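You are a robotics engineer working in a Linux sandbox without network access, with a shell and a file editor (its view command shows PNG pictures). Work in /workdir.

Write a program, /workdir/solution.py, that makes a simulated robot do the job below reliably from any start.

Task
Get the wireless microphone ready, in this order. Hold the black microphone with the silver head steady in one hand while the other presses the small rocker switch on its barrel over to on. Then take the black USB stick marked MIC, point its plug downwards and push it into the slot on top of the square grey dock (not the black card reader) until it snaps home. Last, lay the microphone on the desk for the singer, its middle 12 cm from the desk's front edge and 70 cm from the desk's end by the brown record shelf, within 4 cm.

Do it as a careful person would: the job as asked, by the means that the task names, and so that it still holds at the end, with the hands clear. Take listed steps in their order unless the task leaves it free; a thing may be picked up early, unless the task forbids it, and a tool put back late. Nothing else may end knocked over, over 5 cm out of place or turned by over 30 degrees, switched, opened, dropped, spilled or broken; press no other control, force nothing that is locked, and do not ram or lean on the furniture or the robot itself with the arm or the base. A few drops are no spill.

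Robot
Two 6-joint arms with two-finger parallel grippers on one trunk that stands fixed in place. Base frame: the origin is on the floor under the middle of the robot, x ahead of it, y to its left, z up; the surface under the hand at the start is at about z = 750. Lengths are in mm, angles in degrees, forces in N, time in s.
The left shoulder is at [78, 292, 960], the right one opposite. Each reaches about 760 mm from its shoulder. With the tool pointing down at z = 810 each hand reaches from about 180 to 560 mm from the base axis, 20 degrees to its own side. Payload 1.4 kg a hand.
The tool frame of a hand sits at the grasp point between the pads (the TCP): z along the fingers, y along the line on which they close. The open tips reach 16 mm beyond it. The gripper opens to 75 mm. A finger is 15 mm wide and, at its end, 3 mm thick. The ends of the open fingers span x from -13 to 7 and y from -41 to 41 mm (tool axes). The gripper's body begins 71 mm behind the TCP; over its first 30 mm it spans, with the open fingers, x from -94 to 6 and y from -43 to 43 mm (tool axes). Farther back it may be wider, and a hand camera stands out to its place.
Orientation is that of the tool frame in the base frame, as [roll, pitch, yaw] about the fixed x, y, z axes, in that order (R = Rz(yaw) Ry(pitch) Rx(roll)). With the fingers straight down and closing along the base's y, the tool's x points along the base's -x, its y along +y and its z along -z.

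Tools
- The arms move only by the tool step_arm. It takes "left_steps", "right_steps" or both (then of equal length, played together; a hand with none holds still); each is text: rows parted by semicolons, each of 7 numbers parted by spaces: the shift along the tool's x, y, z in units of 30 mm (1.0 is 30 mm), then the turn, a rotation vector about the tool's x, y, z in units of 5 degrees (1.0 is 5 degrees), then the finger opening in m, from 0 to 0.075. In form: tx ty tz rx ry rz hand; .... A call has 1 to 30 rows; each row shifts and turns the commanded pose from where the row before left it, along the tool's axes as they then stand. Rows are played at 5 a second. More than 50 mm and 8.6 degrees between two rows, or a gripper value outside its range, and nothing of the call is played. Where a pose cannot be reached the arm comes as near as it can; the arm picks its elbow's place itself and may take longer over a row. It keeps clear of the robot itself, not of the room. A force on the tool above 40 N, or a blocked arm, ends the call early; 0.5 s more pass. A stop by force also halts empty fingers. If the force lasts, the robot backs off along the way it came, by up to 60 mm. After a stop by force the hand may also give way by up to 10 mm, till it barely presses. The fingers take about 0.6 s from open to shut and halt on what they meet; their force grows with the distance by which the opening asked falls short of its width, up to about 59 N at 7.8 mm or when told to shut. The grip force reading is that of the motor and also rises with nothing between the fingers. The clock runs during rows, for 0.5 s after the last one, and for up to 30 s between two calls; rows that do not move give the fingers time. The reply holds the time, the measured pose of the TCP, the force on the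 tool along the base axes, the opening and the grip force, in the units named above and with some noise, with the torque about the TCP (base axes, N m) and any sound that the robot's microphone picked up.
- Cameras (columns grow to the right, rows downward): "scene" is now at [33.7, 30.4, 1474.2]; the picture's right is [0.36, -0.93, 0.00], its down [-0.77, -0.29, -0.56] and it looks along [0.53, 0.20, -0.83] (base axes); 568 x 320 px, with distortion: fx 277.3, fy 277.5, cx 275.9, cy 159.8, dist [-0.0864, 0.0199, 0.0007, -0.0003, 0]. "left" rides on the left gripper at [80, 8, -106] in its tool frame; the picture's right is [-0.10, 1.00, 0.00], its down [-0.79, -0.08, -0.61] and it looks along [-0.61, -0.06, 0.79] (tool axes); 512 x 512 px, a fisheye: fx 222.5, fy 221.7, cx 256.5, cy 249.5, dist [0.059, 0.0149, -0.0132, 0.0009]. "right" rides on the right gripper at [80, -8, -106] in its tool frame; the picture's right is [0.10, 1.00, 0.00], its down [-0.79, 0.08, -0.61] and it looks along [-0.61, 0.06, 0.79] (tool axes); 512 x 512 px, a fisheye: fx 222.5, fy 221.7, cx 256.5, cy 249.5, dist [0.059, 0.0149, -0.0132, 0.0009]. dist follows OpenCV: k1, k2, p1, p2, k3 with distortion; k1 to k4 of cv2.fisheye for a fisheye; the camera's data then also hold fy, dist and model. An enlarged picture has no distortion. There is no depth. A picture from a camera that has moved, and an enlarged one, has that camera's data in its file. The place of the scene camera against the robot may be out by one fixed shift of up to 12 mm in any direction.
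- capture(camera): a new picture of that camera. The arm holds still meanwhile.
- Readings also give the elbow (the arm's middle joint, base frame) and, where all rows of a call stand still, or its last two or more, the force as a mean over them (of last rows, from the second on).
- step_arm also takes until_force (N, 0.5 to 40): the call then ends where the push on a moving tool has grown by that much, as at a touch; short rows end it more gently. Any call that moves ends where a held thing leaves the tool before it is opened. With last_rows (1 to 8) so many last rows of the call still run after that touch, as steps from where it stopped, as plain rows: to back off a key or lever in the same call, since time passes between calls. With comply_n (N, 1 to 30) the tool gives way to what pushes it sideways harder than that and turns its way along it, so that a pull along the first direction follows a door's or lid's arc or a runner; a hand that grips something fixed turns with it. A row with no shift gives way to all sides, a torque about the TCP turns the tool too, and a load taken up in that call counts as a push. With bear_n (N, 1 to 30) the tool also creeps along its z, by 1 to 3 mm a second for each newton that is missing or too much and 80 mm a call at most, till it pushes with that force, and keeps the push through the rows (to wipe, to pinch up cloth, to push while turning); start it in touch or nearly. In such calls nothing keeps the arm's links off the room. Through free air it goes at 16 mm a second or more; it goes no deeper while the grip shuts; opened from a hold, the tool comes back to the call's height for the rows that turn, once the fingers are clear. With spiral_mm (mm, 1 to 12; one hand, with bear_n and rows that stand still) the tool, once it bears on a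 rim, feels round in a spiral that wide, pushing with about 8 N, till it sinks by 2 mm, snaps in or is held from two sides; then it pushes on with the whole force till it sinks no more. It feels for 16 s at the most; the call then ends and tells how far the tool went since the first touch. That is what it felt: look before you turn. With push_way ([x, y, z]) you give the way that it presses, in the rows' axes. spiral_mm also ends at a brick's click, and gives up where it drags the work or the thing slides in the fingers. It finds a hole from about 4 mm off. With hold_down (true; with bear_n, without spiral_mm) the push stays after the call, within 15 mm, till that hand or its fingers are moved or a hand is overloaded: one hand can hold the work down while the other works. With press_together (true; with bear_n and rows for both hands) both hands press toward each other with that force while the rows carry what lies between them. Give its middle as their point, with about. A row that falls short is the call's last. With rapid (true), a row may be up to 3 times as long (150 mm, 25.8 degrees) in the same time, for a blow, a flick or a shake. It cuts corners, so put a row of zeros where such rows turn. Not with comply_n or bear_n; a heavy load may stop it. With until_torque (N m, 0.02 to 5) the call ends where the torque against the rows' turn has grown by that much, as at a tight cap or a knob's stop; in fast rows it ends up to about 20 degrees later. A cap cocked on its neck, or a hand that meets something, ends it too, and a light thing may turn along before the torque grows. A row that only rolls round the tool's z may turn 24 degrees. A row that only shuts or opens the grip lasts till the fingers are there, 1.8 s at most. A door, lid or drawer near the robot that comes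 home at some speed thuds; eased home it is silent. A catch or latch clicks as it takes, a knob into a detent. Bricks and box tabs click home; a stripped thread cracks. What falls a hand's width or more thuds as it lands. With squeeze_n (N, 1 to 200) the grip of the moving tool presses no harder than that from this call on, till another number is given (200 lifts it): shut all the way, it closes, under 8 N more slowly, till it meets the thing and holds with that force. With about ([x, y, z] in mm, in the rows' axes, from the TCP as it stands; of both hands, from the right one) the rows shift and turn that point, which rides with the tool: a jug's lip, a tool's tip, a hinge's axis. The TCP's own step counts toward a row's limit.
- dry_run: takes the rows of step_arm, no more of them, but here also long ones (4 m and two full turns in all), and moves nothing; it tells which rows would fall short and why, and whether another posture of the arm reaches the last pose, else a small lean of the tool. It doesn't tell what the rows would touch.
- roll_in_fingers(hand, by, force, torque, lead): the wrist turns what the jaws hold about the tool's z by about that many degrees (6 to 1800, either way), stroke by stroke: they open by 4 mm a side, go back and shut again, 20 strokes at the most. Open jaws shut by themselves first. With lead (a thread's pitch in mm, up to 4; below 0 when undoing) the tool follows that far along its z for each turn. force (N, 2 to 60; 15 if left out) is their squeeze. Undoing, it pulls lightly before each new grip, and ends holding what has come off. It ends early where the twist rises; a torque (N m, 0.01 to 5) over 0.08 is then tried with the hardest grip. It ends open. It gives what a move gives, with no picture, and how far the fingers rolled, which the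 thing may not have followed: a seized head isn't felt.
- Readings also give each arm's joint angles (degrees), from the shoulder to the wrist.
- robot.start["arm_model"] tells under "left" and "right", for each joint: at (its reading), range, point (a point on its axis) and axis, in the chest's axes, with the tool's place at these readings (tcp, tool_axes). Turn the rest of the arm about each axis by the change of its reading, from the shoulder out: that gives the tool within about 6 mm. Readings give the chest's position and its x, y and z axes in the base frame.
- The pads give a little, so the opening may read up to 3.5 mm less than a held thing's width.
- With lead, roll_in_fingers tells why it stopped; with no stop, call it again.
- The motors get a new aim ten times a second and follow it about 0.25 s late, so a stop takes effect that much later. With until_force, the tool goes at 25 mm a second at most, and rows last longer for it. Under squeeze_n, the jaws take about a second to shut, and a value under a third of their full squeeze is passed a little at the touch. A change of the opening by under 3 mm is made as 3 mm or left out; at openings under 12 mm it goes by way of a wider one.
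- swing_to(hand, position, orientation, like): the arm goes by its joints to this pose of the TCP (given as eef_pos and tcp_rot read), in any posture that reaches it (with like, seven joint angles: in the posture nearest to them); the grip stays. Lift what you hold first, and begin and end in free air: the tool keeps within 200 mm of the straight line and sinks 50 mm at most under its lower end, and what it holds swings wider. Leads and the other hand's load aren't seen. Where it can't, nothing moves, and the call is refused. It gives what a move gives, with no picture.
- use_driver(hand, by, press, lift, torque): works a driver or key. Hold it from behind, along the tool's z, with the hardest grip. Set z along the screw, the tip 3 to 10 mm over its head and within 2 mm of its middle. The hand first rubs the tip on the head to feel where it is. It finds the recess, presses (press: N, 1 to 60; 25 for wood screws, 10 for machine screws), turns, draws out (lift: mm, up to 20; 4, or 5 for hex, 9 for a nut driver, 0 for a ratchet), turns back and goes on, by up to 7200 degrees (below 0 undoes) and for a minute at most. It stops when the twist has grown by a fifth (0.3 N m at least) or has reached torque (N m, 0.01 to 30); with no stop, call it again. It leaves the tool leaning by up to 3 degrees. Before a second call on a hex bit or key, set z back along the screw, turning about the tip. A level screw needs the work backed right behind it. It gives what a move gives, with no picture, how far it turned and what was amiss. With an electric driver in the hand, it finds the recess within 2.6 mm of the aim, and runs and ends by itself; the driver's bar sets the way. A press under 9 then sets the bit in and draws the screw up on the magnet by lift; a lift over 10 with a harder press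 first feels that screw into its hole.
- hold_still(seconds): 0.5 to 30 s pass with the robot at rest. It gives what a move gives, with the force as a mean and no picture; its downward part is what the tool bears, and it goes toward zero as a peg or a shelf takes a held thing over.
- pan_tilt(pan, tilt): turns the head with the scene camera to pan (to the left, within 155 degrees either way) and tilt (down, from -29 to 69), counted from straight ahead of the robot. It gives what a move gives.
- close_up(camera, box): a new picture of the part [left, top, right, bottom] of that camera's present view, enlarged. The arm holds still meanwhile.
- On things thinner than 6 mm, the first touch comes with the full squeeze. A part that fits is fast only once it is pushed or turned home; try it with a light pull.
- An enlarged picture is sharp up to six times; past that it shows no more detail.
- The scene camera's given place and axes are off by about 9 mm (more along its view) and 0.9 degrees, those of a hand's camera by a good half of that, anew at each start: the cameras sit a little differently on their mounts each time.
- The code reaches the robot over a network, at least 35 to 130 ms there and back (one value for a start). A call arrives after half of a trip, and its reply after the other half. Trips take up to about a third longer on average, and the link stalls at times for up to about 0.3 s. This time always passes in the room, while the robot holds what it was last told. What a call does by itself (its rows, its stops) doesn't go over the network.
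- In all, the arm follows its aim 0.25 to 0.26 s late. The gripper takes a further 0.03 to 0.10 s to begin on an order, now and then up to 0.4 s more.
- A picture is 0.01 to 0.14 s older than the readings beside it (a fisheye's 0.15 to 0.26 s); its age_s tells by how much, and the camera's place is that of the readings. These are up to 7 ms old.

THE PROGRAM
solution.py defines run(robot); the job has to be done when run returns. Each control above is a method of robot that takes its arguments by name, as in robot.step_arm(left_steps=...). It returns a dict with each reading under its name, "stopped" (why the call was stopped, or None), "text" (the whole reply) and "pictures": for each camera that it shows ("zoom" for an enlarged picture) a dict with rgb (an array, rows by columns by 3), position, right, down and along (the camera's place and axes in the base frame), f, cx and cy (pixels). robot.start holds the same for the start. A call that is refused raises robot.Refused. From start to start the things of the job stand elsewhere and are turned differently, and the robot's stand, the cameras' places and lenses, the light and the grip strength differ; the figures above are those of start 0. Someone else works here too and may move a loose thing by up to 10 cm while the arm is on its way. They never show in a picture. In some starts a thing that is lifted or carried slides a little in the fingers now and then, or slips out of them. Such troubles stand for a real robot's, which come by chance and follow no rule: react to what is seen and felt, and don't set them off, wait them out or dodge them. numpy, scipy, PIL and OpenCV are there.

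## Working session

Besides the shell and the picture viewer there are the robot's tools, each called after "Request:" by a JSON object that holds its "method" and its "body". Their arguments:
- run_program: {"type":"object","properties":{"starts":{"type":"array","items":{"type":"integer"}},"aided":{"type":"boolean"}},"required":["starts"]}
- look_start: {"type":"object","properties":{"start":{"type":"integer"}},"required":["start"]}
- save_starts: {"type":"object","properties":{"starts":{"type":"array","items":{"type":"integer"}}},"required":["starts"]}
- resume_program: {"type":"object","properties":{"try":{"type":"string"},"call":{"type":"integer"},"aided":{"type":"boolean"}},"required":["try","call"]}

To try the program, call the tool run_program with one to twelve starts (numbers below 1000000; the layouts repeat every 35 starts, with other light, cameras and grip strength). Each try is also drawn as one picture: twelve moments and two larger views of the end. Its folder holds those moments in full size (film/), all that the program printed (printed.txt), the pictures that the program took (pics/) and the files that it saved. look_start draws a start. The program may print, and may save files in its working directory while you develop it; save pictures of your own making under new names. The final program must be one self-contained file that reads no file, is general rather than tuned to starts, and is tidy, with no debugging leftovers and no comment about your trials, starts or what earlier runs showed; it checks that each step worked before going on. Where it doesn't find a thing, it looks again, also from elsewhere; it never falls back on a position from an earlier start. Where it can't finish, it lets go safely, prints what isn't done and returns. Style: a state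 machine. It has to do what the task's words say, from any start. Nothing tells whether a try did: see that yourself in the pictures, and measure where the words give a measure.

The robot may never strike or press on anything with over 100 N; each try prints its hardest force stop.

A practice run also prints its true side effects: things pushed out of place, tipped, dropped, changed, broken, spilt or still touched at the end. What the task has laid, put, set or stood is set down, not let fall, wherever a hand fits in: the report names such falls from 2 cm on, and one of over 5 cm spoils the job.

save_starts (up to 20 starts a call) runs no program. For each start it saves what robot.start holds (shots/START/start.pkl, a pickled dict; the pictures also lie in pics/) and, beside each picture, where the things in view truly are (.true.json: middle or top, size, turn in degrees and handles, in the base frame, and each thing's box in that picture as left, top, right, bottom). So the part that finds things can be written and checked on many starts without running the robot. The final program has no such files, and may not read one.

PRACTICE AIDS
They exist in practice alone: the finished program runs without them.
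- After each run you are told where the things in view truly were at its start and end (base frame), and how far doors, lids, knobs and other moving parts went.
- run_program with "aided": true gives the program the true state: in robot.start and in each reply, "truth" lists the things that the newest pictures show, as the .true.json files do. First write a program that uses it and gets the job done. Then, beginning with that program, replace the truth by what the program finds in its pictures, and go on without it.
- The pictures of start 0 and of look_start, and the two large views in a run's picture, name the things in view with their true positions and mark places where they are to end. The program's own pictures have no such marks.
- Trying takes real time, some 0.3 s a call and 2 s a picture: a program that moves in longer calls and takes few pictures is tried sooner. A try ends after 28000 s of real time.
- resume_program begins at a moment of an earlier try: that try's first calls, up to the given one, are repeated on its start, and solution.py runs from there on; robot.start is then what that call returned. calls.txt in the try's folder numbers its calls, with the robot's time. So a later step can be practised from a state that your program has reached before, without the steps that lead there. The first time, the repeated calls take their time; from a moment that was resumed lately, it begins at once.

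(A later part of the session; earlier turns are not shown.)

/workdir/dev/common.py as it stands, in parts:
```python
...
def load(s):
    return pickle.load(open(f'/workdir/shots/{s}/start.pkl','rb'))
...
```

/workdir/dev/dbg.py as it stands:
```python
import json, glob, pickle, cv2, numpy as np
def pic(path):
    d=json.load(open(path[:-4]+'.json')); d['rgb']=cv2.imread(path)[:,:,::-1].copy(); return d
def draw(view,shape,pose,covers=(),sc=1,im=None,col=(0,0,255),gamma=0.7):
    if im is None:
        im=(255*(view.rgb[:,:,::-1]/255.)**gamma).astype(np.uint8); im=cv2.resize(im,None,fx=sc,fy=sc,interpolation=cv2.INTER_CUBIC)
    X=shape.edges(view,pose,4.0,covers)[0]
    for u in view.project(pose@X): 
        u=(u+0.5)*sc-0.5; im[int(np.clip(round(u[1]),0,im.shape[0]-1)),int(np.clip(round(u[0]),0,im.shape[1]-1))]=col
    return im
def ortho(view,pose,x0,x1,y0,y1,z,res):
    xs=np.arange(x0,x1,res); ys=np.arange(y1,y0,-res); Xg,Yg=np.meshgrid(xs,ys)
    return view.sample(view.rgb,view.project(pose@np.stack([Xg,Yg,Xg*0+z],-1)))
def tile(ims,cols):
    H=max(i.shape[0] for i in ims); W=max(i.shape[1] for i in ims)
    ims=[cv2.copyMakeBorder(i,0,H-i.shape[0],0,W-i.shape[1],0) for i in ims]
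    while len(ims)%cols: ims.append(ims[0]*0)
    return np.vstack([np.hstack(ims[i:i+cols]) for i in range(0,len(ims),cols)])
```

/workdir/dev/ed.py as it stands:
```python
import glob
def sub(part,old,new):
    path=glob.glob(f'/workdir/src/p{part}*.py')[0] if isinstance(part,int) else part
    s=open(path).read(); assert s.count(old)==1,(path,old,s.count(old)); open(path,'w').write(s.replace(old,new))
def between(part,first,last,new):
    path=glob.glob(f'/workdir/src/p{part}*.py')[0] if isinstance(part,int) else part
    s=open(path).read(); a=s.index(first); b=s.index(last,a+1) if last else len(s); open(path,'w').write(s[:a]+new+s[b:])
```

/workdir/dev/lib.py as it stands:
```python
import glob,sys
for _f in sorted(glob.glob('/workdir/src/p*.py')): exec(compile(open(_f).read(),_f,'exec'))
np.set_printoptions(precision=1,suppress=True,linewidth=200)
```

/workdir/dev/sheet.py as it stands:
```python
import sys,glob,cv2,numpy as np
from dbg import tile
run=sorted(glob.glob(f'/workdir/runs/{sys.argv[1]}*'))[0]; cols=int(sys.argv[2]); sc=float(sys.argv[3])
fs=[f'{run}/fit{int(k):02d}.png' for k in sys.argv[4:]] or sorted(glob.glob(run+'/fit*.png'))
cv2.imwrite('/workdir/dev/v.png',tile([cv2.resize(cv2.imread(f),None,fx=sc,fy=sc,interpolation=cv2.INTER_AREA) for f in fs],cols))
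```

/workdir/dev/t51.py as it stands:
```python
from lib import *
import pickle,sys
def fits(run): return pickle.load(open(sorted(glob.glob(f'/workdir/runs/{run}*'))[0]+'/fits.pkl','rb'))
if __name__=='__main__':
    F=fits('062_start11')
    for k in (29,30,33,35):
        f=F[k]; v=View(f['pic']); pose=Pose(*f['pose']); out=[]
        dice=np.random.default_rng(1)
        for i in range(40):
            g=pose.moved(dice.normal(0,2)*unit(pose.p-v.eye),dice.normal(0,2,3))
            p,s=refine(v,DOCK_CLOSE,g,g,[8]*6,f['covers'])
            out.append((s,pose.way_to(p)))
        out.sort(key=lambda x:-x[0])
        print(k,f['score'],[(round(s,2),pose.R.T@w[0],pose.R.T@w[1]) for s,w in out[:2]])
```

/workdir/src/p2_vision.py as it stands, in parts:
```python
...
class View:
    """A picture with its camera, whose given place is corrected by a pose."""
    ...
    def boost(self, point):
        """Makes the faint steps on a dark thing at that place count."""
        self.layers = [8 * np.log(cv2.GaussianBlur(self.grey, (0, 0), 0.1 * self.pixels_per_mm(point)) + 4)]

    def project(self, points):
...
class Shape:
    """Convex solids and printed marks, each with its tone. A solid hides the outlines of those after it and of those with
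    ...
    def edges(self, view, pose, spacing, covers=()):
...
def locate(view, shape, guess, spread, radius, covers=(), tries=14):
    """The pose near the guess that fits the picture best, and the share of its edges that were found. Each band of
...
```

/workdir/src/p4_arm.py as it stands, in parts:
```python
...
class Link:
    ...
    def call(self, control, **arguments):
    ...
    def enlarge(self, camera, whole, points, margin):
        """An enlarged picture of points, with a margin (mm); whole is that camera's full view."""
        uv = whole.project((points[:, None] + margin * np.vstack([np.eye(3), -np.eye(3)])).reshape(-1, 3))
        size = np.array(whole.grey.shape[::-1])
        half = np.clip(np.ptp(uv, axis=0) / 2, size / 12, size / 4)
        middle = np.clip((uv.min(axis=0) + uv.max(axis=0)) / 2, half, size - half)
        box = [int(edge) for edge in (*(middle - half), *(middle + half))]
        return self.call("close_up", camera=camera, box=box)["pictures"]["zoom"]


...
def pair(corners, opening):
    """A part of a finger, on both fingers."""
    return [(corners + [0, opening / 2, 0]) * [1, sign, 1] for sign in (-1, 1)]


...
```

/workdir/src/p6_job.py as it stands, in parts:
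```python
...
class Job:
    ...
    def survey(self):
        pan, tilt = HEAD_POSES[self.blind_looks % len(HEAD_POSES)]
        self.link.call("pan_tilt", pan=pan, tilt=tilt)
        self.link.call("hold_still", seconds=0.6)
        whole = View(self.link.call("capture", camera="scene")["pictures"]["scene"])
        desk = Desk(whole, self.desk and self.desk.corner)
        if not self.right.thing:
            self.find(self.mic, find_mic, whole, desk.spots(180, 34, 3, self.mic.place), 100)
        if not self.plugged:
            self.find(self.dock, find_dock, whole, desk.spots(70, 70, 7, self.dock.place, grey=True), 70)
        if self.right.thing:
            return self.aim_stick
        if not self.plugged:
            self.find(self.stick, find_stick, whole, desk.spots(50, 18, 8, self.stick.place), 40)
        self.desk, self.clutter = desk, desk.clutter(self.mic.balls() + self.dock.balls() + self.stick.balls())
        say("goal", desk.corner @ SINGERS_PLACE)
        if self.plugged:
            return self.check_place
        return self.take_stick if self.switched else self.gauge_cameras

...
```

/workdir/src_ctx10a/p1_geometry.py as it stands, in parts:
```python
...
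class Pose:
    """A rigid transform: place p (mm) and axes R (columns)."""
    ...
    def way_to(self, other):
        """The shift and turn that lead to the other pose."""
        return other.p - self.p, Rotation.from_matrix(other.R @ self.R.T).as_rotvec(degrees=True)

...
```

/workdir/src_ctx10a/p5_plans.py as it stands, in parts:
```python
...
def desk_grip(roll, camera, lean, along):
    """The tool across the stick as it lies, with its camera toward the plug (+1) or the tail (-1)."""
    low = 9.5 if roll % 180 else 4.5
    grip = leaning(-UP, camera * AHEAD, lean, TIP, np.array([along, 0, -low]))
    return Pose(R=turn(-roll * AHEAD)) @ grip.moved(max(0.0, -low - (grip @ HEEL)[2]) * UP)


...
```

```bash
cd /workdir/dev && cat > /tmp/ed1.py <<'E'
from ed import *
sub(4,'''        box = [int(edge)''','''        while whole.model == "fisheye" and np.hypot(*(np.abs(middle - whole.centre) + half)) > 0.48 * size[0]:
            middle += 0.05 * (whole.centre - middle)  # the lens's rim cannot be enlarged
        box = [int(edge)''')
E
PYTHONPATH=. python3 /tmp/ed1.py; sed -n '/snap 37 /,/snap 38 /p' ../runs/064_start25/log.txt | cut -c1-130; python3 sheet.py 064_start25 3 0.8 55 56 57 59 60 61
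```

```text
== snap 37 hand_over call 452 t 841.8
   T receiver [407, 7, 836] yaw -11.0 tilt 37
453 846.1 l n15  [422.7, 29.0, 824.3] [-151.0, -49.8, -124.1] F[-0.8, -0.2, 0.9] o17.7/60.4 ['stops so far: 1, the hardest at 50 N
454 847.2 l n3  [420.3, 30.3, 822.5] [-152.1, -49.8, -123.5] F[-1.5, -0.4, 0.1] o17.7/60.2 ['stops so far: 1, the hardest at 50 N'
   fit 53 stick 0.95 [ 0.9 -6.2 -1.5] [-1.6  0.6 -0.4]
457 855.4 r n30  [382.9, -30.3, 848.1] [-118.1, 62.7, -38.6] F[0.8, -1.1, 3.2] o53.9/0.0 ['stops so far: 1, the hardest at 50 N']
458 856.5 r n3  [383.9, -28.6, 852.6] [-116.9, 62.5, -37.5] F[1.5, 0.8, -3.2] o53.9/0.0 ['stops so far: 1, the hardest at 50 N']
459 857.7 r n3  [386.3, -29.6, 856.9] [-118.0, 63.0, -39.5] F[-0.6, -0.4, -3.1] o53.9/0.0 ['stops so far: 1, the hardest at 50 N']
   fit 54 other 0.76 [ 2.9 10.8  1.1] [-0.1 -0.  -0.1]
   fit 55 other 0.45 [-0.  12.8 14.3] [ 0.5  0.3 -0.2]
463 861.3 r n4  [389.2, -19.6, 844.4] [-119.5, 63.3, -41.0] F[-1.4, -1.8, 1.4] o53.9/0.1 ['stops so far: 1, the hardest at 50 N']
464 862.5 r n3  [390.1, -20.5, 845.7] [-120.2, 63.6, -41.8] F[-0.3, 0.3, -3.6] o53.9/0.0 ['stops so far: 1, the hardest at 50 N']
   fit 56 other 0.41 [-1.2  0.8  0.5] [0.  0.1 0.1]
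   fit 57 other 0.58 [ 0.3  1.8 -3.8] [0.1 2.4 1.2]
   fit 58 other 0.54 [-1.   6.9 11.8] [ 0.3 -0.2  0.6]
468 866.3 r n5  [396.4, -3.8, 835.6] [-121.0, 63.4, -42.3] F[-0.9, -1.9, 0.2] o53.9/0.1 ['stops so far: 1, the hardest at 50 N']
469 867.5 r n3  [398.6, -4.3, 838.5] [-120.0, 63.4, -41.7] F[1.3, 0.9, -2.2] o53.9/0.0 ['stops so far: 1, the hardest at 50 N']
470 868.6 r n3  [398.7, -4.4, 838.5] [-120.0, 63.4, -41.7] F[0.4, 0.3, -1.9] o53.9/0.0 ['stops so far: 1, the hardest at 50 N']
   fit 59 other 0.41 [-1.5  0.3  0.4] [ 0.  0. -0.]
   fit 60 other 0.59 [-1.8 -1.2  2.2] [ 0.7  2.3 -1. ]
   fit 61 other 0.52 [-3.4  9.1 14.2] [0.6 1.2 0.2]
474 872.1 r n3  [400.9, 0.5, 841.4] [-119.0, 63.1, -41.0] F[-1.5, -1.4, 0.3] o53.9/0.0 ['stops so far: 1, the hardest at 50 N']
475 873.2 r n3  [402.9, 0.8, 842.4] [-118.4, 63.0, -40.6] F[-1.3, -1.1, 0.3] o53.9/0.1 ['stops so far: 1, the hardest at 50 N']
476 874.4 r n3  [402.8, 1.0, 842.5] [-118.4, 63.0, -40.5] F[0.4, -0.2, 0.2] o53.9/0.1 ['stops so far: 1, the hardest at 50 N']
477 875.4 r n5  [407.6, -0.1, 845.0] [-117.0, 62.4, -40.1] F[0.5, -0.6, -0.2] o0.0/46.3 ['stops so far: 1, the hardest at 50 N', '
!! hand_over: a move fell short: stopped in row 1 (right hand): the held thing left the tool; the commanded pose is now the measur
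== snap 38 give_up call 477 t 875.4
```

View /workdir/dev/v.png

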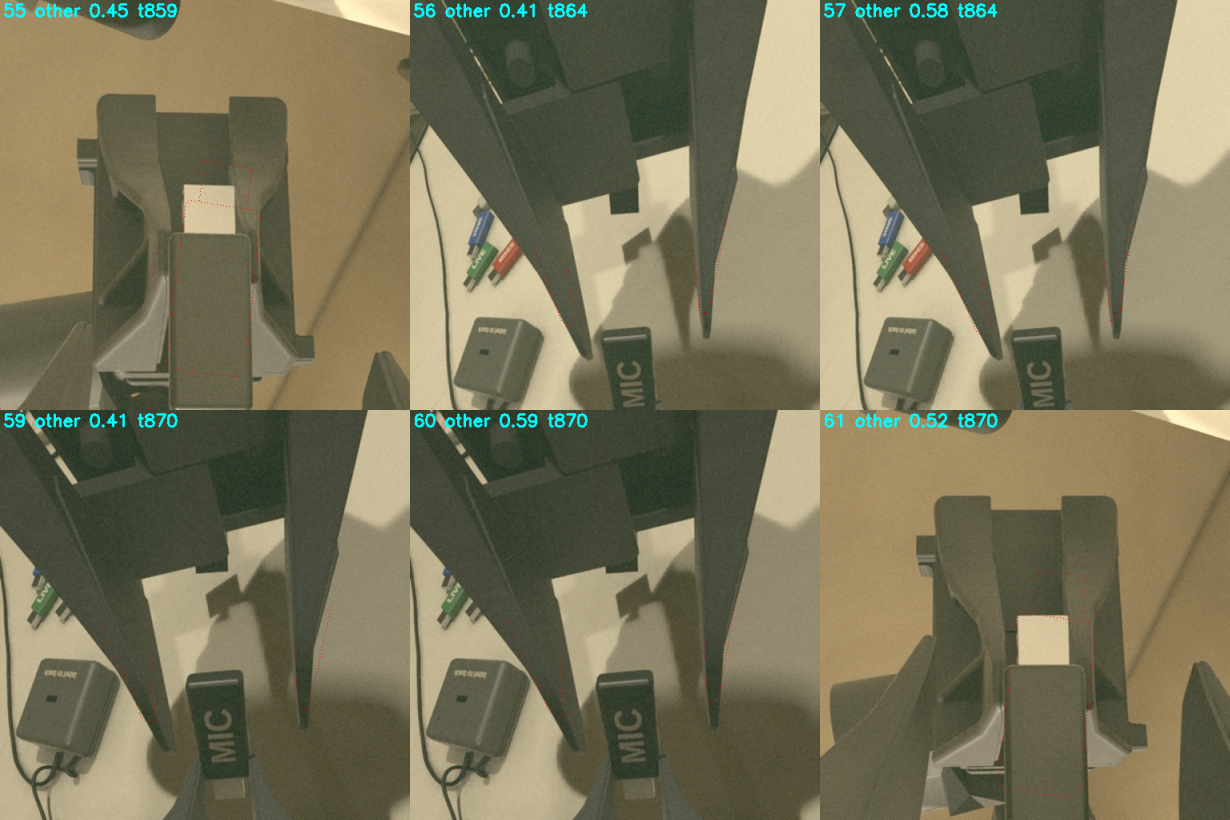

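```bash
cd /workdir/dev && cat > t58.py <<'E'
from t51 import *
import os
def fingers(opening):
    return Shape([(points, tone) for part, tone in ((FINGER_POINT, DARK), (FINGER_ROOT, None)) for points in pair(part, opening)])
def handovers(runs=('060','062','064')):
    for r in runs:
        for d in sorted(glob.glob(f'/workdir/runs/{r}_*')):
            last=None
            for k,f in enumerate(pickle.load(open(d+'/fits.pkl','rb'))):
                if f['name']=='other' and k>8 and f['spread'] is not None and f['t']!=last: last=f['t']; yield os.path.basename(d),k,f
if __name__=='__main__':
    row=None
    for d,k,f in handovers():
        v=View(f['pic']); g=Pose(*f['guess']); sh=fingers(f['readings']['right_opening']); doubt=f['radius']
        if doubt>30 and f['pic']['f']<130: print('\n'+d[4:],k,'WIDE',f'{f["score"]:.2f}',end=' | '); continue
        p,s=locate(v,sh,g,(*[doubt/3+2]*3,4,4,4),doubt+4,f['covers'])
        if doubt>30: print('\n'+d[4:],end=' ')
        print(k,f'{f["score"]:.2f}>{s:.2f}',np.round(Pose(*f['pose'])@TIP-p@TIP).astype(int),np.round(Pose(*f['pose']).way_to(p)[1]).astype(int),end=' | ')
E
time python3 t58.py
```

```text
start11 21 0.53>0.63 [-2  1 -3] [-4  2  1] | 
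start11 25 0.48>0.46 [-1  1 -2] [ 0  0 -1] | 
start11 29 0.60>0.43 [ 7 10  6] [ 5 -1 -4] | 31 0.53>0.89 [ 1  2 -4] [ 1 -6  3] | 34 0.50>0.96 [ 6  3 -2] [ 1 -3  0] | 
start12 38 0.42>0.50 [ 0 -2 -3] [0 0 0] | 
start12 42 WIDE 0.93 | 44 0.87>0.94 [1 1 0] [-3  0  3] | 46 0.73>0.95 [ 0  2 -1] [-3  1  3] | 
start3 22 WIDE 0.96 | 24 0.64>0.72 [ 0  2 -2] [-4  1  0] | 27 0.75>0.83 [1 1 2] [-3  2  1] | 
start6 21 0.40>0.47 [-1  2  3] [-2  1  1] | 
start6 25 0.44>0.45 [ 0 -2 -1] [-1 -1  1] | 
start6 29 0.48>0.49 [-1  0  0] [ 0 -1  1] | 
start6 33 0.47>0.49 [ 0 -1  0] [0 1 1] | 
start6 39 0.43>0.43 [0 0 0] [0 0 0] | 
start6 45 0.50>0.53 [0 1 0] [0 1 0] | 
start7 40 0.65>0.64 [0 1 0] [ 1 -1 -1] | 42 1.00>1.00 [0 1 0] [-1  0 -1] | 44 1.00>1.00 [0 0 0] [0 1 0] | 
start8 31 0.57>0.47 [-5 16 12] [-6  4  3] | 33 0.69>0.79 [-2  0  1] [-2  2 -4] | 35 0.95>0.99 [ 1  1 -1] [ 1  0 -2] | 
start9 33 0.52>0.59 [ 4 11  5] [ 2 -3  1] | 
start9 37 0.61>0.65 [ -4 -11  -5] [ 4 -7 -1] | 39 0.49>0.94 [ 0 -3 -4] [ 2 -4 -5] | 42 0.47>0.97 [-2  1 -1] [ 1 -4 -4] | 
start11 20 WIDE 0.73 | 22 0.38>0.98 [-4  3  4] [-7 -7  0] | 25 0.50>0.55 [-1  0  1] [ 0 -2  0] | 
start14 31 1.00>0.98 [1 0 4] [-1  0  0] | 33 0.83>0.86 [0 0 2] [-1  0  0] | 35 0.79>0.79 [0 0 0] [ 0  0 -1] | 
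start16 22 0.98>1.00 [ 0  0 -1] [0 0 0] | 24 0.73>0.94 [ 0 -1  0] [-5  0 -1] | 26 0.25>0.92 [ 1 -7 -4] [-6  1 -3] | 
start18 23 1.00>1.00 [0 0 0] [-1  0  0] | 25 0.87>1.00 [ 0  1 -1] [-4  1 -2] | 27 0.47>1.00 [ 1 -3 -4] [-5  1 -2] | 
start19 20 1.00>1.00 [0 0 0] [0 0 0] | 22 0.93>0.91 [ 0  0 -1] [-1 -1 -1] | 24 0.90>0.90 [0 0 0] [-2  0 -1] | 
start20 31 0.91>1.00 [ 3  7 10] [-3 -2  1] | 33 0.63>0.89 [1 1 3] [-1 -2  2] | 36 0.97>0.97 [-1  0  0] [-1  0 -2] | 
start6 20 0.88>0.97 [-1  0 -4] [-1 -3 -3] | 22 0.46>0.74 [-1  2  0] [-2 -2 -4] | 25 0.55>0.80 [-1  1 -1] [ 1 -2 -4] | 
start21 29 0.77>0.42 [ 14 -30   1] [-1 -2  2] | 31 0.73>0.51 [-8 -7 -1] [-2  1 -1] | 33 0.26>0.32 [-6  0 -1] [ 0  2 -1] | 
start23 22 0.96>0.96 [0 0 0] [0 0 0] | 24 0.94>0.96 [0 0 0] [ 0  0 -1] | 26 0.95>0.96 [0 0 1] [-2  0 -1] | 
start24 22 WIDE 0.78 | 24 0.74>0.86 [0 1 0] [-5  0  1] | 26 0.23>0.91 [-1 -3 -3] [-6  0  1] | 
start25 28 WIDE 0.45 | 
start25 32 WIDE 0.43 | 
start25 38 WIDE 0.57 | 40 0.40>0.49 [0 2 1] [ 0 -1 -1] | 43 0.27>0.53 [1 3 0] [0 0 1] | 
start25 48 WIDE 0.39 | 
start25 54 WIDE 0.76 | 56 0.41>0.50 [ 0 -1  2] [0 1 1] | 59 0.41>0.62 [0 1 0] [ 1  4 -1] | 
start26 38 WIDE 0.89 | 40 0.87>0.98 [0 2 0] [-5  0  0] | 42 0.61>0.81 [ 1  2 -3] [-6  0  1] | 
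start27 20 0.75>0.76 [0 0 1] [0 0 0] | 22 0.62>0.64 [-1  0  0] [-1 -1 -1] | 25 0.92>0.94 [0 0 0] [ 0  1 -1] | 
real	1m6.089s
user	0m42.491s
sys	0m25.076s
```

```bash
cd /workdir/dev && cat > t59.py <<'E'
from t58 import *
from dbg import tile
ims=[]
for d,k,f in handovers():
    if (d,k) not in (('064_start25',56),('064_start25',59),('064_start21',31),('064_start21',33),('062_start11',25),('064_start27',22)): continue
    v=View(f['pic']); g=Pose(*f['guess']); sh=fingers(f['readings']['right_opening']); doubt=f['radius']
    p,s=locate(v,sh,g,(8,8,8,8,8,8),16,f['covers'],tries=30)
    print(d,k,f'{f["score"]:.2f}>{s:.2f}',g.R.T@(p@TIP-g@TIP),g.R.T@g.way_to(p)[1],'eye in tool',g.inv()@v.eye)
    im=v.rgb[...,::-1].copy()
    for u in v.project(p@sh.edges(v,p,4.0,f['covers'])[0]): cv2.circle(im,tuple(int(x) for x in u),1,(0,0,255),-1)
    ims.append(im)
cv2.imwrite('v.png',cv2.resize(tile(ims,3),None,fx=.8,fy=.8))
E
python3 t59.py
```

```text
062_start11 25 0.50>0.81 [13.7 -6.4  3.6] [ 1.5  6.2 -6.9] eye in tool [-127.4   13.2   19. ]
064_start21 31 0.73>0.51 [ 4.  -6.1  5.3] [-2.7  1.7  1.7] eye in tool [ -47.4 -118.1  -20.1]
064_start21 33 0.26>0.88 [ 2.8 -5.   5.5] [-3.8  4.2  0.8] eye in tool [ -45.4 -117.7  -37.6]
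064_start25 56 0.41>0.94 [11.1  4.6  6.9] [-2.1  1.2  8.8] eye in tool [-143.6    2.7   57.8]
064_start25 59 0.41>0.84 [13.4  3.8  5.8] [-2.1  1.4  8.2] eye in tool [-144.9    4.    38.3]
064_start27 22 0.62>0.68 [ 4.   2.7 -1.6] [-0.8  2.2 -0.4] eye in tool [ -50.  -121.3  -22.9]
```

View /workdir/dev/v.png

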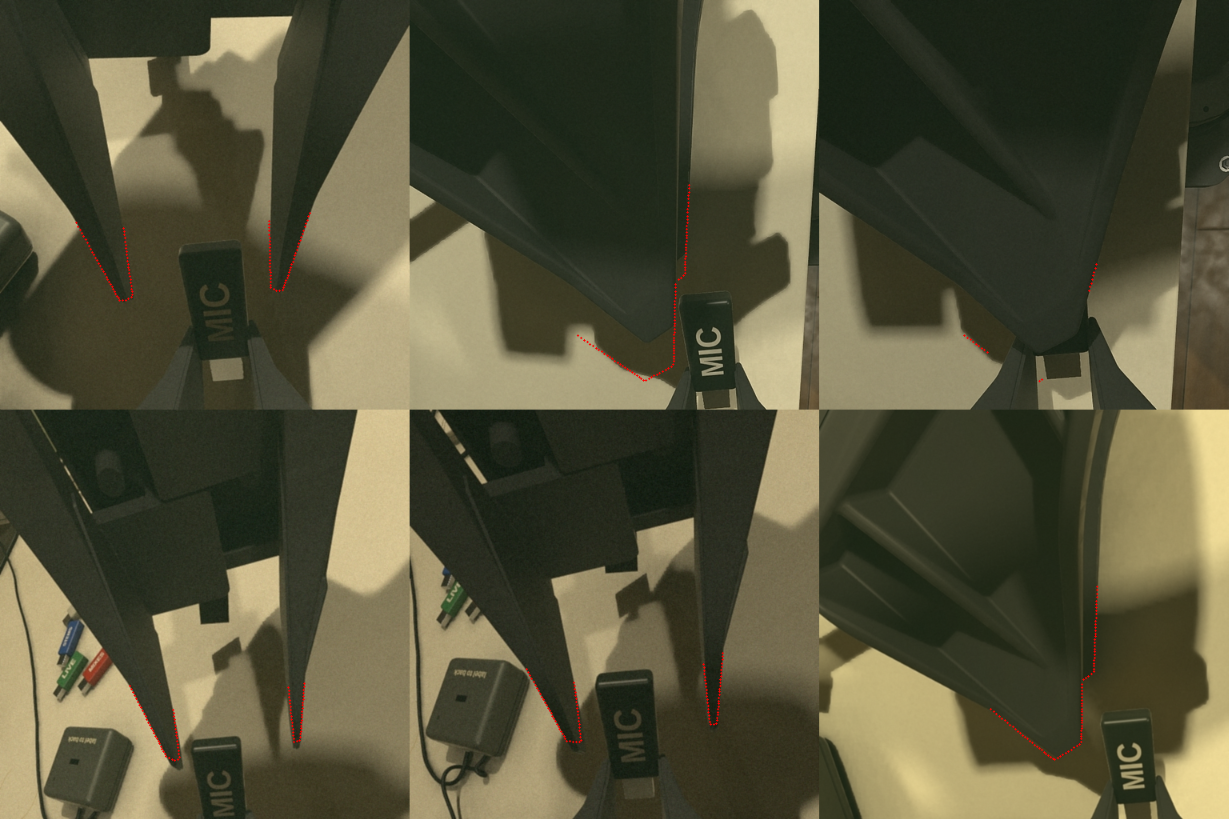

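```bash
cd /workdir/dev && cat > t60.py <<'E'
from t58 import *
from dbg import tile
def rights(runs=('060','062','064')):
    for r in runs:
        for d in sorted(glob.glob(f'/workdir/runs/{r}_*')):
            for k,f in enumerate(pickle.load(open(d+'/fits.pkl','rb'))):
                if f['name']=='other' and k>8 and f['spread'] is None: yield os.path.basename(d),k,f
if __name__=='__main__':
    ims=[];seen={}
    for d,k,f in rights():
        seen[d]=seen.get(d,0)+1
        if seen[d]!=2: continue
        v=View(f['pic']); p=Pose(*f['pose'])
        im=(255*(v.rgb[...,::-1]/255.)**.7).astype(np.uint8)
        for u in v.project(p@STICK_ON_DARK.edges(v,p,6.0)[0]): cv2.circle(im,tuple(int(x) for x in u),1,(0,0,255),-1)
        cv2.putText(im,f'{d[1:3]}/{d[9:]} {f["score"]:.2f}',(5,35),0,1.2,(255,255,0),3); ims.append(im)
    cv2.imwrite('v.png',cv2.resize(tile(ims,6),None,fx=.47,fy=.47,interpolation=cv2.INTER_AREA))
E
python3 t60.py
```

```text
(no output)
```

View /workdir/dev/v.png

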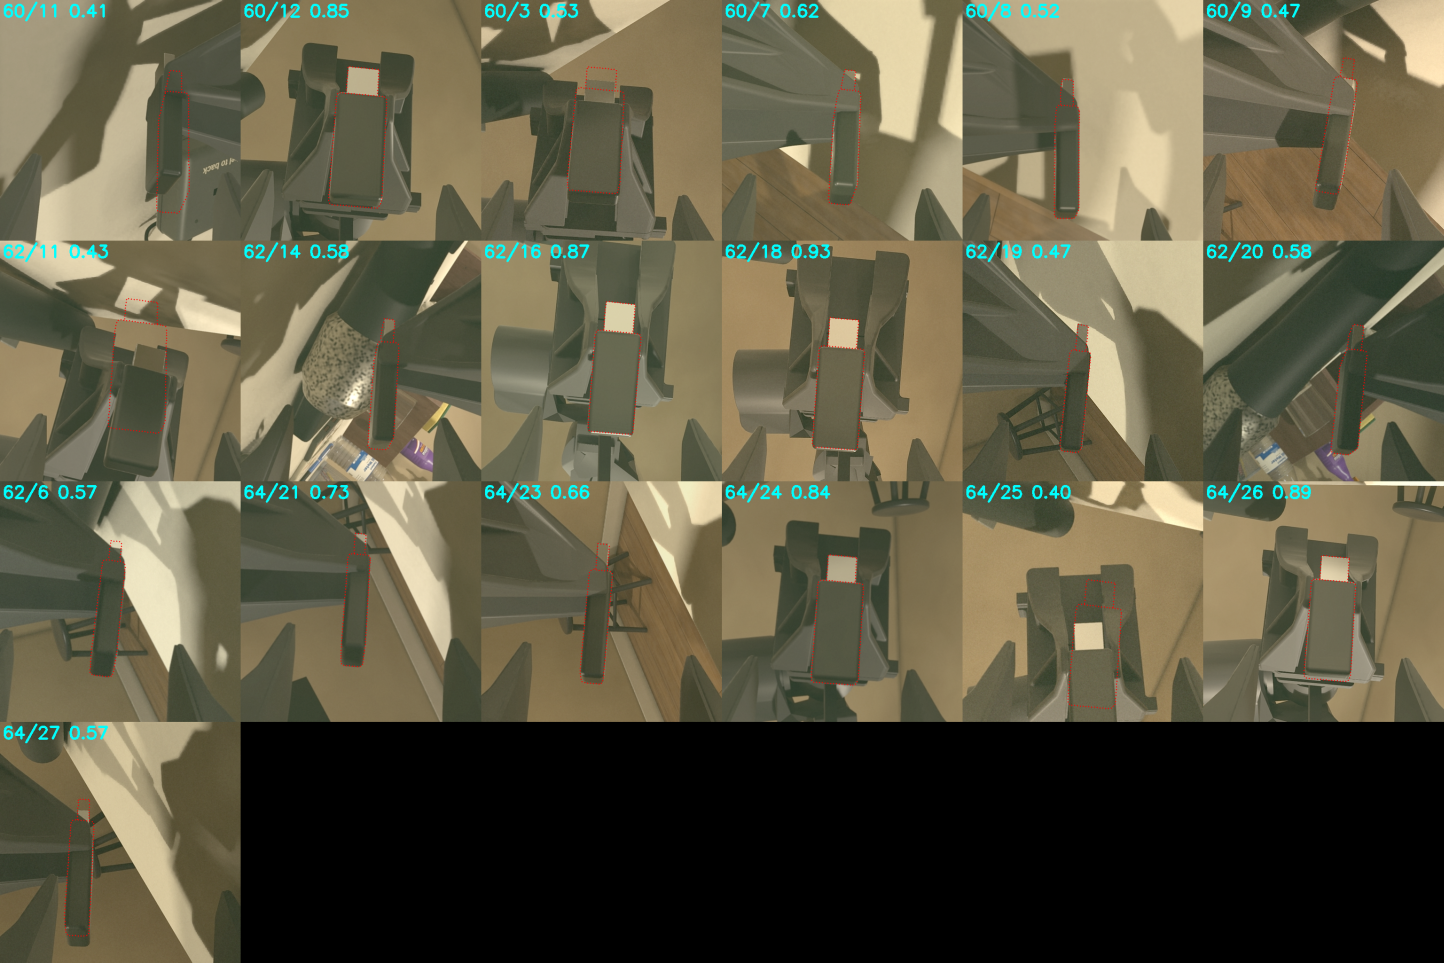

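```bash
cd /workdir/dev && cat > t61.py <<'E'
from t60 import *
import sys,multiprocessing as mp
cv2.setNumThreads(1)
G=desk_grip(0,-1,5,4)
def one(a):
    d,k,f=a
    v=View(f['pic']); g=Pose(*f['guess'])
    if MODE&1: v.boost(g.p)
    tones=(EITHER,EITHER) if MODE&2 else (EITHER,LIGHT)
    sh=Shape([(STICK_CASE,tones[0]),(STICK_PLUG,tones[1])])
    # the near finger hides; the far one does not
    eye=G.inv()@(g.inv()@v.eye); fing=[G@p for p in pair(FINGER,18)]
    covers=[]
    near=[fing[int(eye[1]>0)]] if abs(eye[1])>40 else []
    sh=Shape(sh.solids+[(p,None) for p in near])
    p,s=locate(v,sh,g,(6,6,6,3,3,3),16,covers)
    im=(255*(v.rgb[...,::-1]/255.)**.7).astype(np.uint8)
    for u in v.project(p@sh.edges(v,p,6.0)[0]): cv2.circle(im,tuple(int(x) for x in u),1,(0,0,255),-1)
    cv2.putText(im,f'{d[1:3]}/{d[9:]} {s:.2f}',(5,35),0,1.2,(255,255,0),3)
    cv2.putText(im,f'{np.round(g.R.T@(p.p-g.p)).astype(int)}',(5,75),0,1.2,(255,255,0),3)
    return im
MODE=int(sys.argv[1]); seen={}; jobs=[]
for d,k,f in rights():
    seen[d]=seen.get(d,0)+1
    if seen[d]==int(sys.argv[2]): jobs.append((d,k,f))
ims=mp.Pool(2).map(one,jobs[:18] if len(jobs)<=19 else jobs[-18:])
cv2.imwrite('v.png',cv2.resize(tile(ims,6),None,fx=.47,fy=.47,interpolation=cv2.INTER_AREA))
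E
time OMP_NUM_THREADS=1 OPENBLAS_NUM_THREADS=1 python3 t61.py 3 2
```

```text
real	0m3.509s
user	0m5.178s
sys	0m0.612s
```

View /workdir/dev/v.png

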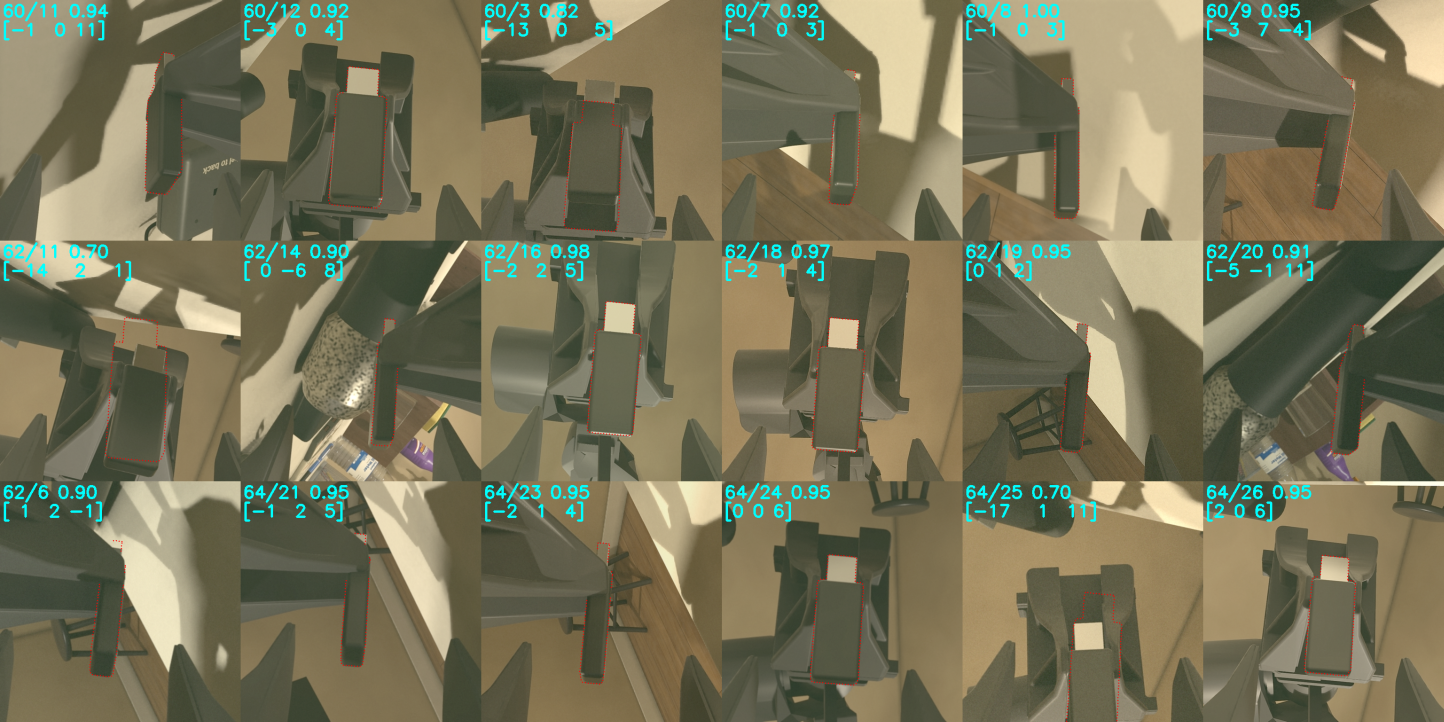

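```bash
cd /workdir/dev && export OMP_NUM_THREADS=1 OPENBLAS_NUM_THREADS=1; sed -i 's/p,s=locate(v,sh,g,(6,6,6,3,3,3),16,covers)/p,s=locate(v,sh,g,(8,8,8,4,4,4),25,covers,tries=20)/' t61.py; python3 t61.py 3 1
```

```text
(no output)
```

View /workdir/dev/v.png

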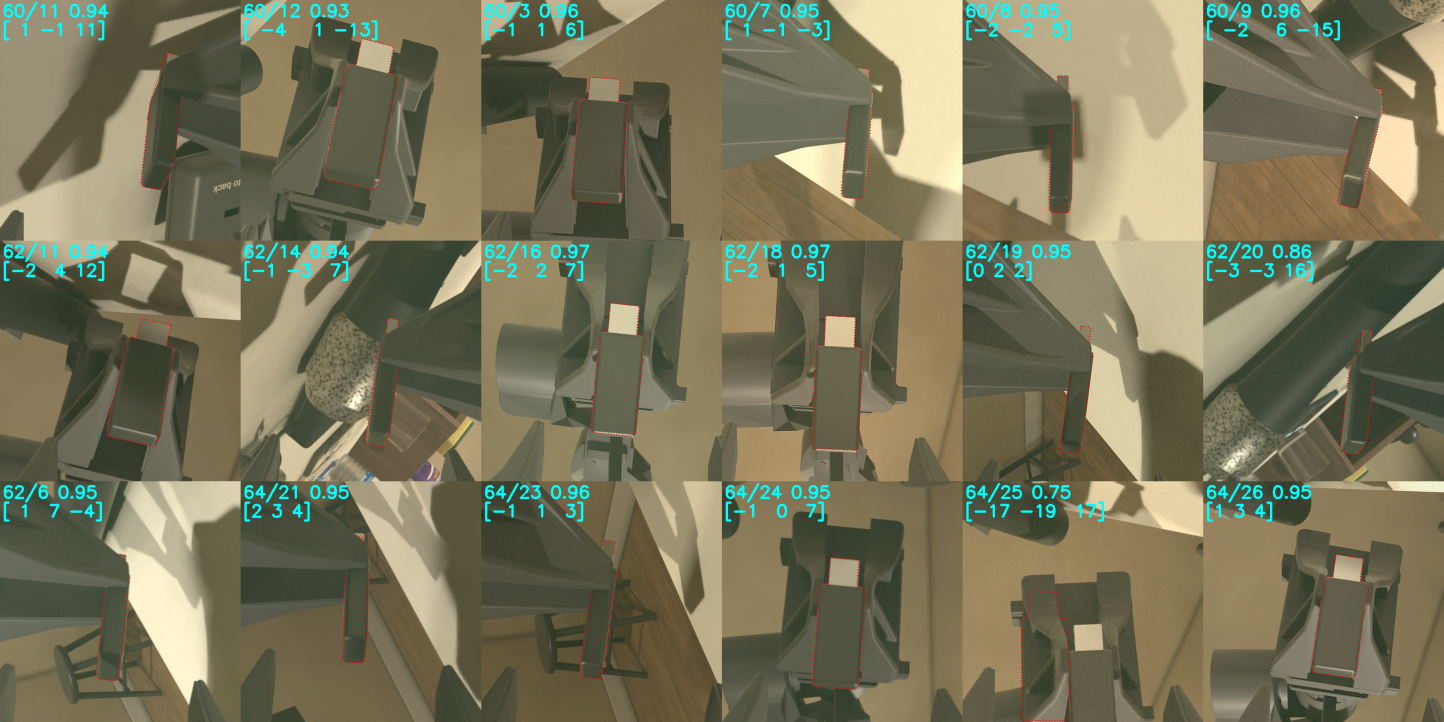

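```bash
cd /workdir/dev && export OMP_NUM_THREADS=1 OPENBLAS_NUM_THREADS=1; cat > t62.py <<'E'
from t51 import *
import re,os
for d in sorted(glob.glob('/workdir/runs/06[024]_*')):
    F=pickle.load(open(d+'/fits.pkl','rb')); log=open(d+'/log.txt').read(); out=[]
    for state in ('hand_over','aim_stick'):
      for part in re.findall(state+r' call.*?(?===|\Z)',log,re.S)[:3 if state=='hand_over' else 1]:
        ks=[int(k) for k in re.findall(r'fit (\d+) stick',part.split(' other')[0].split(' dock')[0])]
        if not ks: continue
        f=F[max(ks,key=lambda k:F[k]['score'])]; g,p=Pose(*f['guess']),Pose(*f['pose']); w=g.way_to(p)
        out.append(f"{state[0]} {np.round(g.R.T@w[0]).astype(int)}{np.round(g.R.T@w[1]).astype(int)}".replace('  ',' ').replace('[ ','['))
    print(d[-11:].strip('/s'),*out)
E
python3 t62.py; sed -n '/snap 36 /,/snap 37 /p' ../runs/064_start25/log.txt | cut -c1-120
```

```text
060_start11 h [0 -1 -1][0 -2 0] h [0 -1 -2][0 -3 0] h [-1 -1 -2][0 -2 0] a [-3 0 1][0 0 5]
060_start12 h [-1 0 -6][0 -15  0] h [0 0 -3][0 0 0] a [0 1 1][0 1 0]
060_start3 h [1 -1 -2][0 1 0] a [3 0 3][0 -1 0]
060_start4 a [4 0 -7][0 3 0]
060_start6 h [0 0 -3][0 1 0] h [-1 0 -2][0 1 0] h [-1 0 -4][0 1 0]
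060_start7 h [0 0 -1][0 1 0] a [-1 3 1][0 0 -2]
060_start8 h [-1 0 -2][0 1 1] a [1 2 0][0 0 0]
060_start9 h [-1 -2 -3][0 0 0] h [1 -1 -3][0 -2 0] a [-4 3 0][0 0 2]
062_start11 h [1 -1 -2][0 0 0] a [-1 1 2][0 1 0]
062_start14 h [2 0 -2][0 0 0] a [-4 -1 0][0 0 3]
062_start15 a [3 -1 -4][0 0 0]
062_start16 h [0 -1 -2][0 0 0] a [0 0 -1][0 -1 0]
062_start18 h [1 0 -1][0 0 0] a [0 0 -1][0 -1 0]
062_start19 h [0 0 -3][0 1 1] a [-2 2 1][0 0 -1]
062_start20 h [0 1 -2][0 1 0] a [-1 2 1][0 0 2]
062_start6 h [-1 0 -3][0 1 0] a [3 5 0][0 0 4]
064_start21 h [1 1 -2][0 0 0] a [5 -2 0][0 0 -1]
064_start22
064_start23 h [1 0 -3][0 1 0] a [2 4 1][0 0 -3]
064_start24 h [0 1 -4][0 1 0] a [0 0 1][0 0 0]
064_start25 h [2 -1 -14][0 -31 -1] h [0 -1 -2][0 1 0] h [-2 -2 -2][0 1 0]
064_start26 h [0 2 -2][0 1 0] a [1 1 1][0 2 0]
064_start27 h [1 1 -3][0 1 0] a [-9 6 0][0 0 0]
== snap 36 take_stick call 441 t 814.7
# insertion 17.5 180 40 room 19.6796891482097
442 827.8 l n24  [352.1, -42.9, 839.6] [179.6, 4.6, -161.8] F[-2.3, 2.6, -0.3] o39.7/0.1 ['stops so far: 1, the hardest 
   fit 51 stick 0.91 [-11.   29.7  -2.3] [2.1 1.4 1.3]
445 831.6 l n6  [344.2, -18.2, 794.6] [177.4, 4.3, -160.5] F[0.1, -0.7, 2.3] o39.7/0.1 ['stops so far: 1, the hardest at
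   fit 52 stick 0.93 [ 2.6 -2.4 -0.4] [0.5 0.6 0.1]
448 834.6 l n4  [345.8, -20.1, 780.0] [176.1, 3.6, -160.7] F[-3.8, 2.7, 1.9] o39.7/0.0 ['stops so far: 1, the hardest at
449 837.1 l n10  [347.0, -19.7, 767.7] [176.7, 3.4, -160.6] F[-1.0, 0.6, 7.1] o39.8/0.6 ['stops so far: 1, the hardest a
450 838.3 l n3  [347.3, -20.0, 771.7] [176.4, 3.2, -160.6] F[-3.3, 2.7, 0.8] o39.7/0.0 ['stops so far: 1, the hardest at
# touch 9.3
# touched [  5.2 -24.1  -5.3] [-2.6 -2.  -1.4] [-0.6  0.4  0. ]
451 840.0 l n5  [347.8, -20.4, 771.7] [176.5, 3.3, -160.6] F[-2.0, 1.5, 1.1] o17.7/59.8 ['stops so far: 1, the hardest a
   T receiver [332, -41, 781] yaw -69.0 tilt 90
452 841.8 l n6  [347.5, -19.2, 798.8] [175.9, 2.9, -160.6] F[-0.5, -0.4, -2.4] o17.7/59.8 ['stops so far: 1, the hardest
== snap 37 hand_over call 452 t 841.8
```

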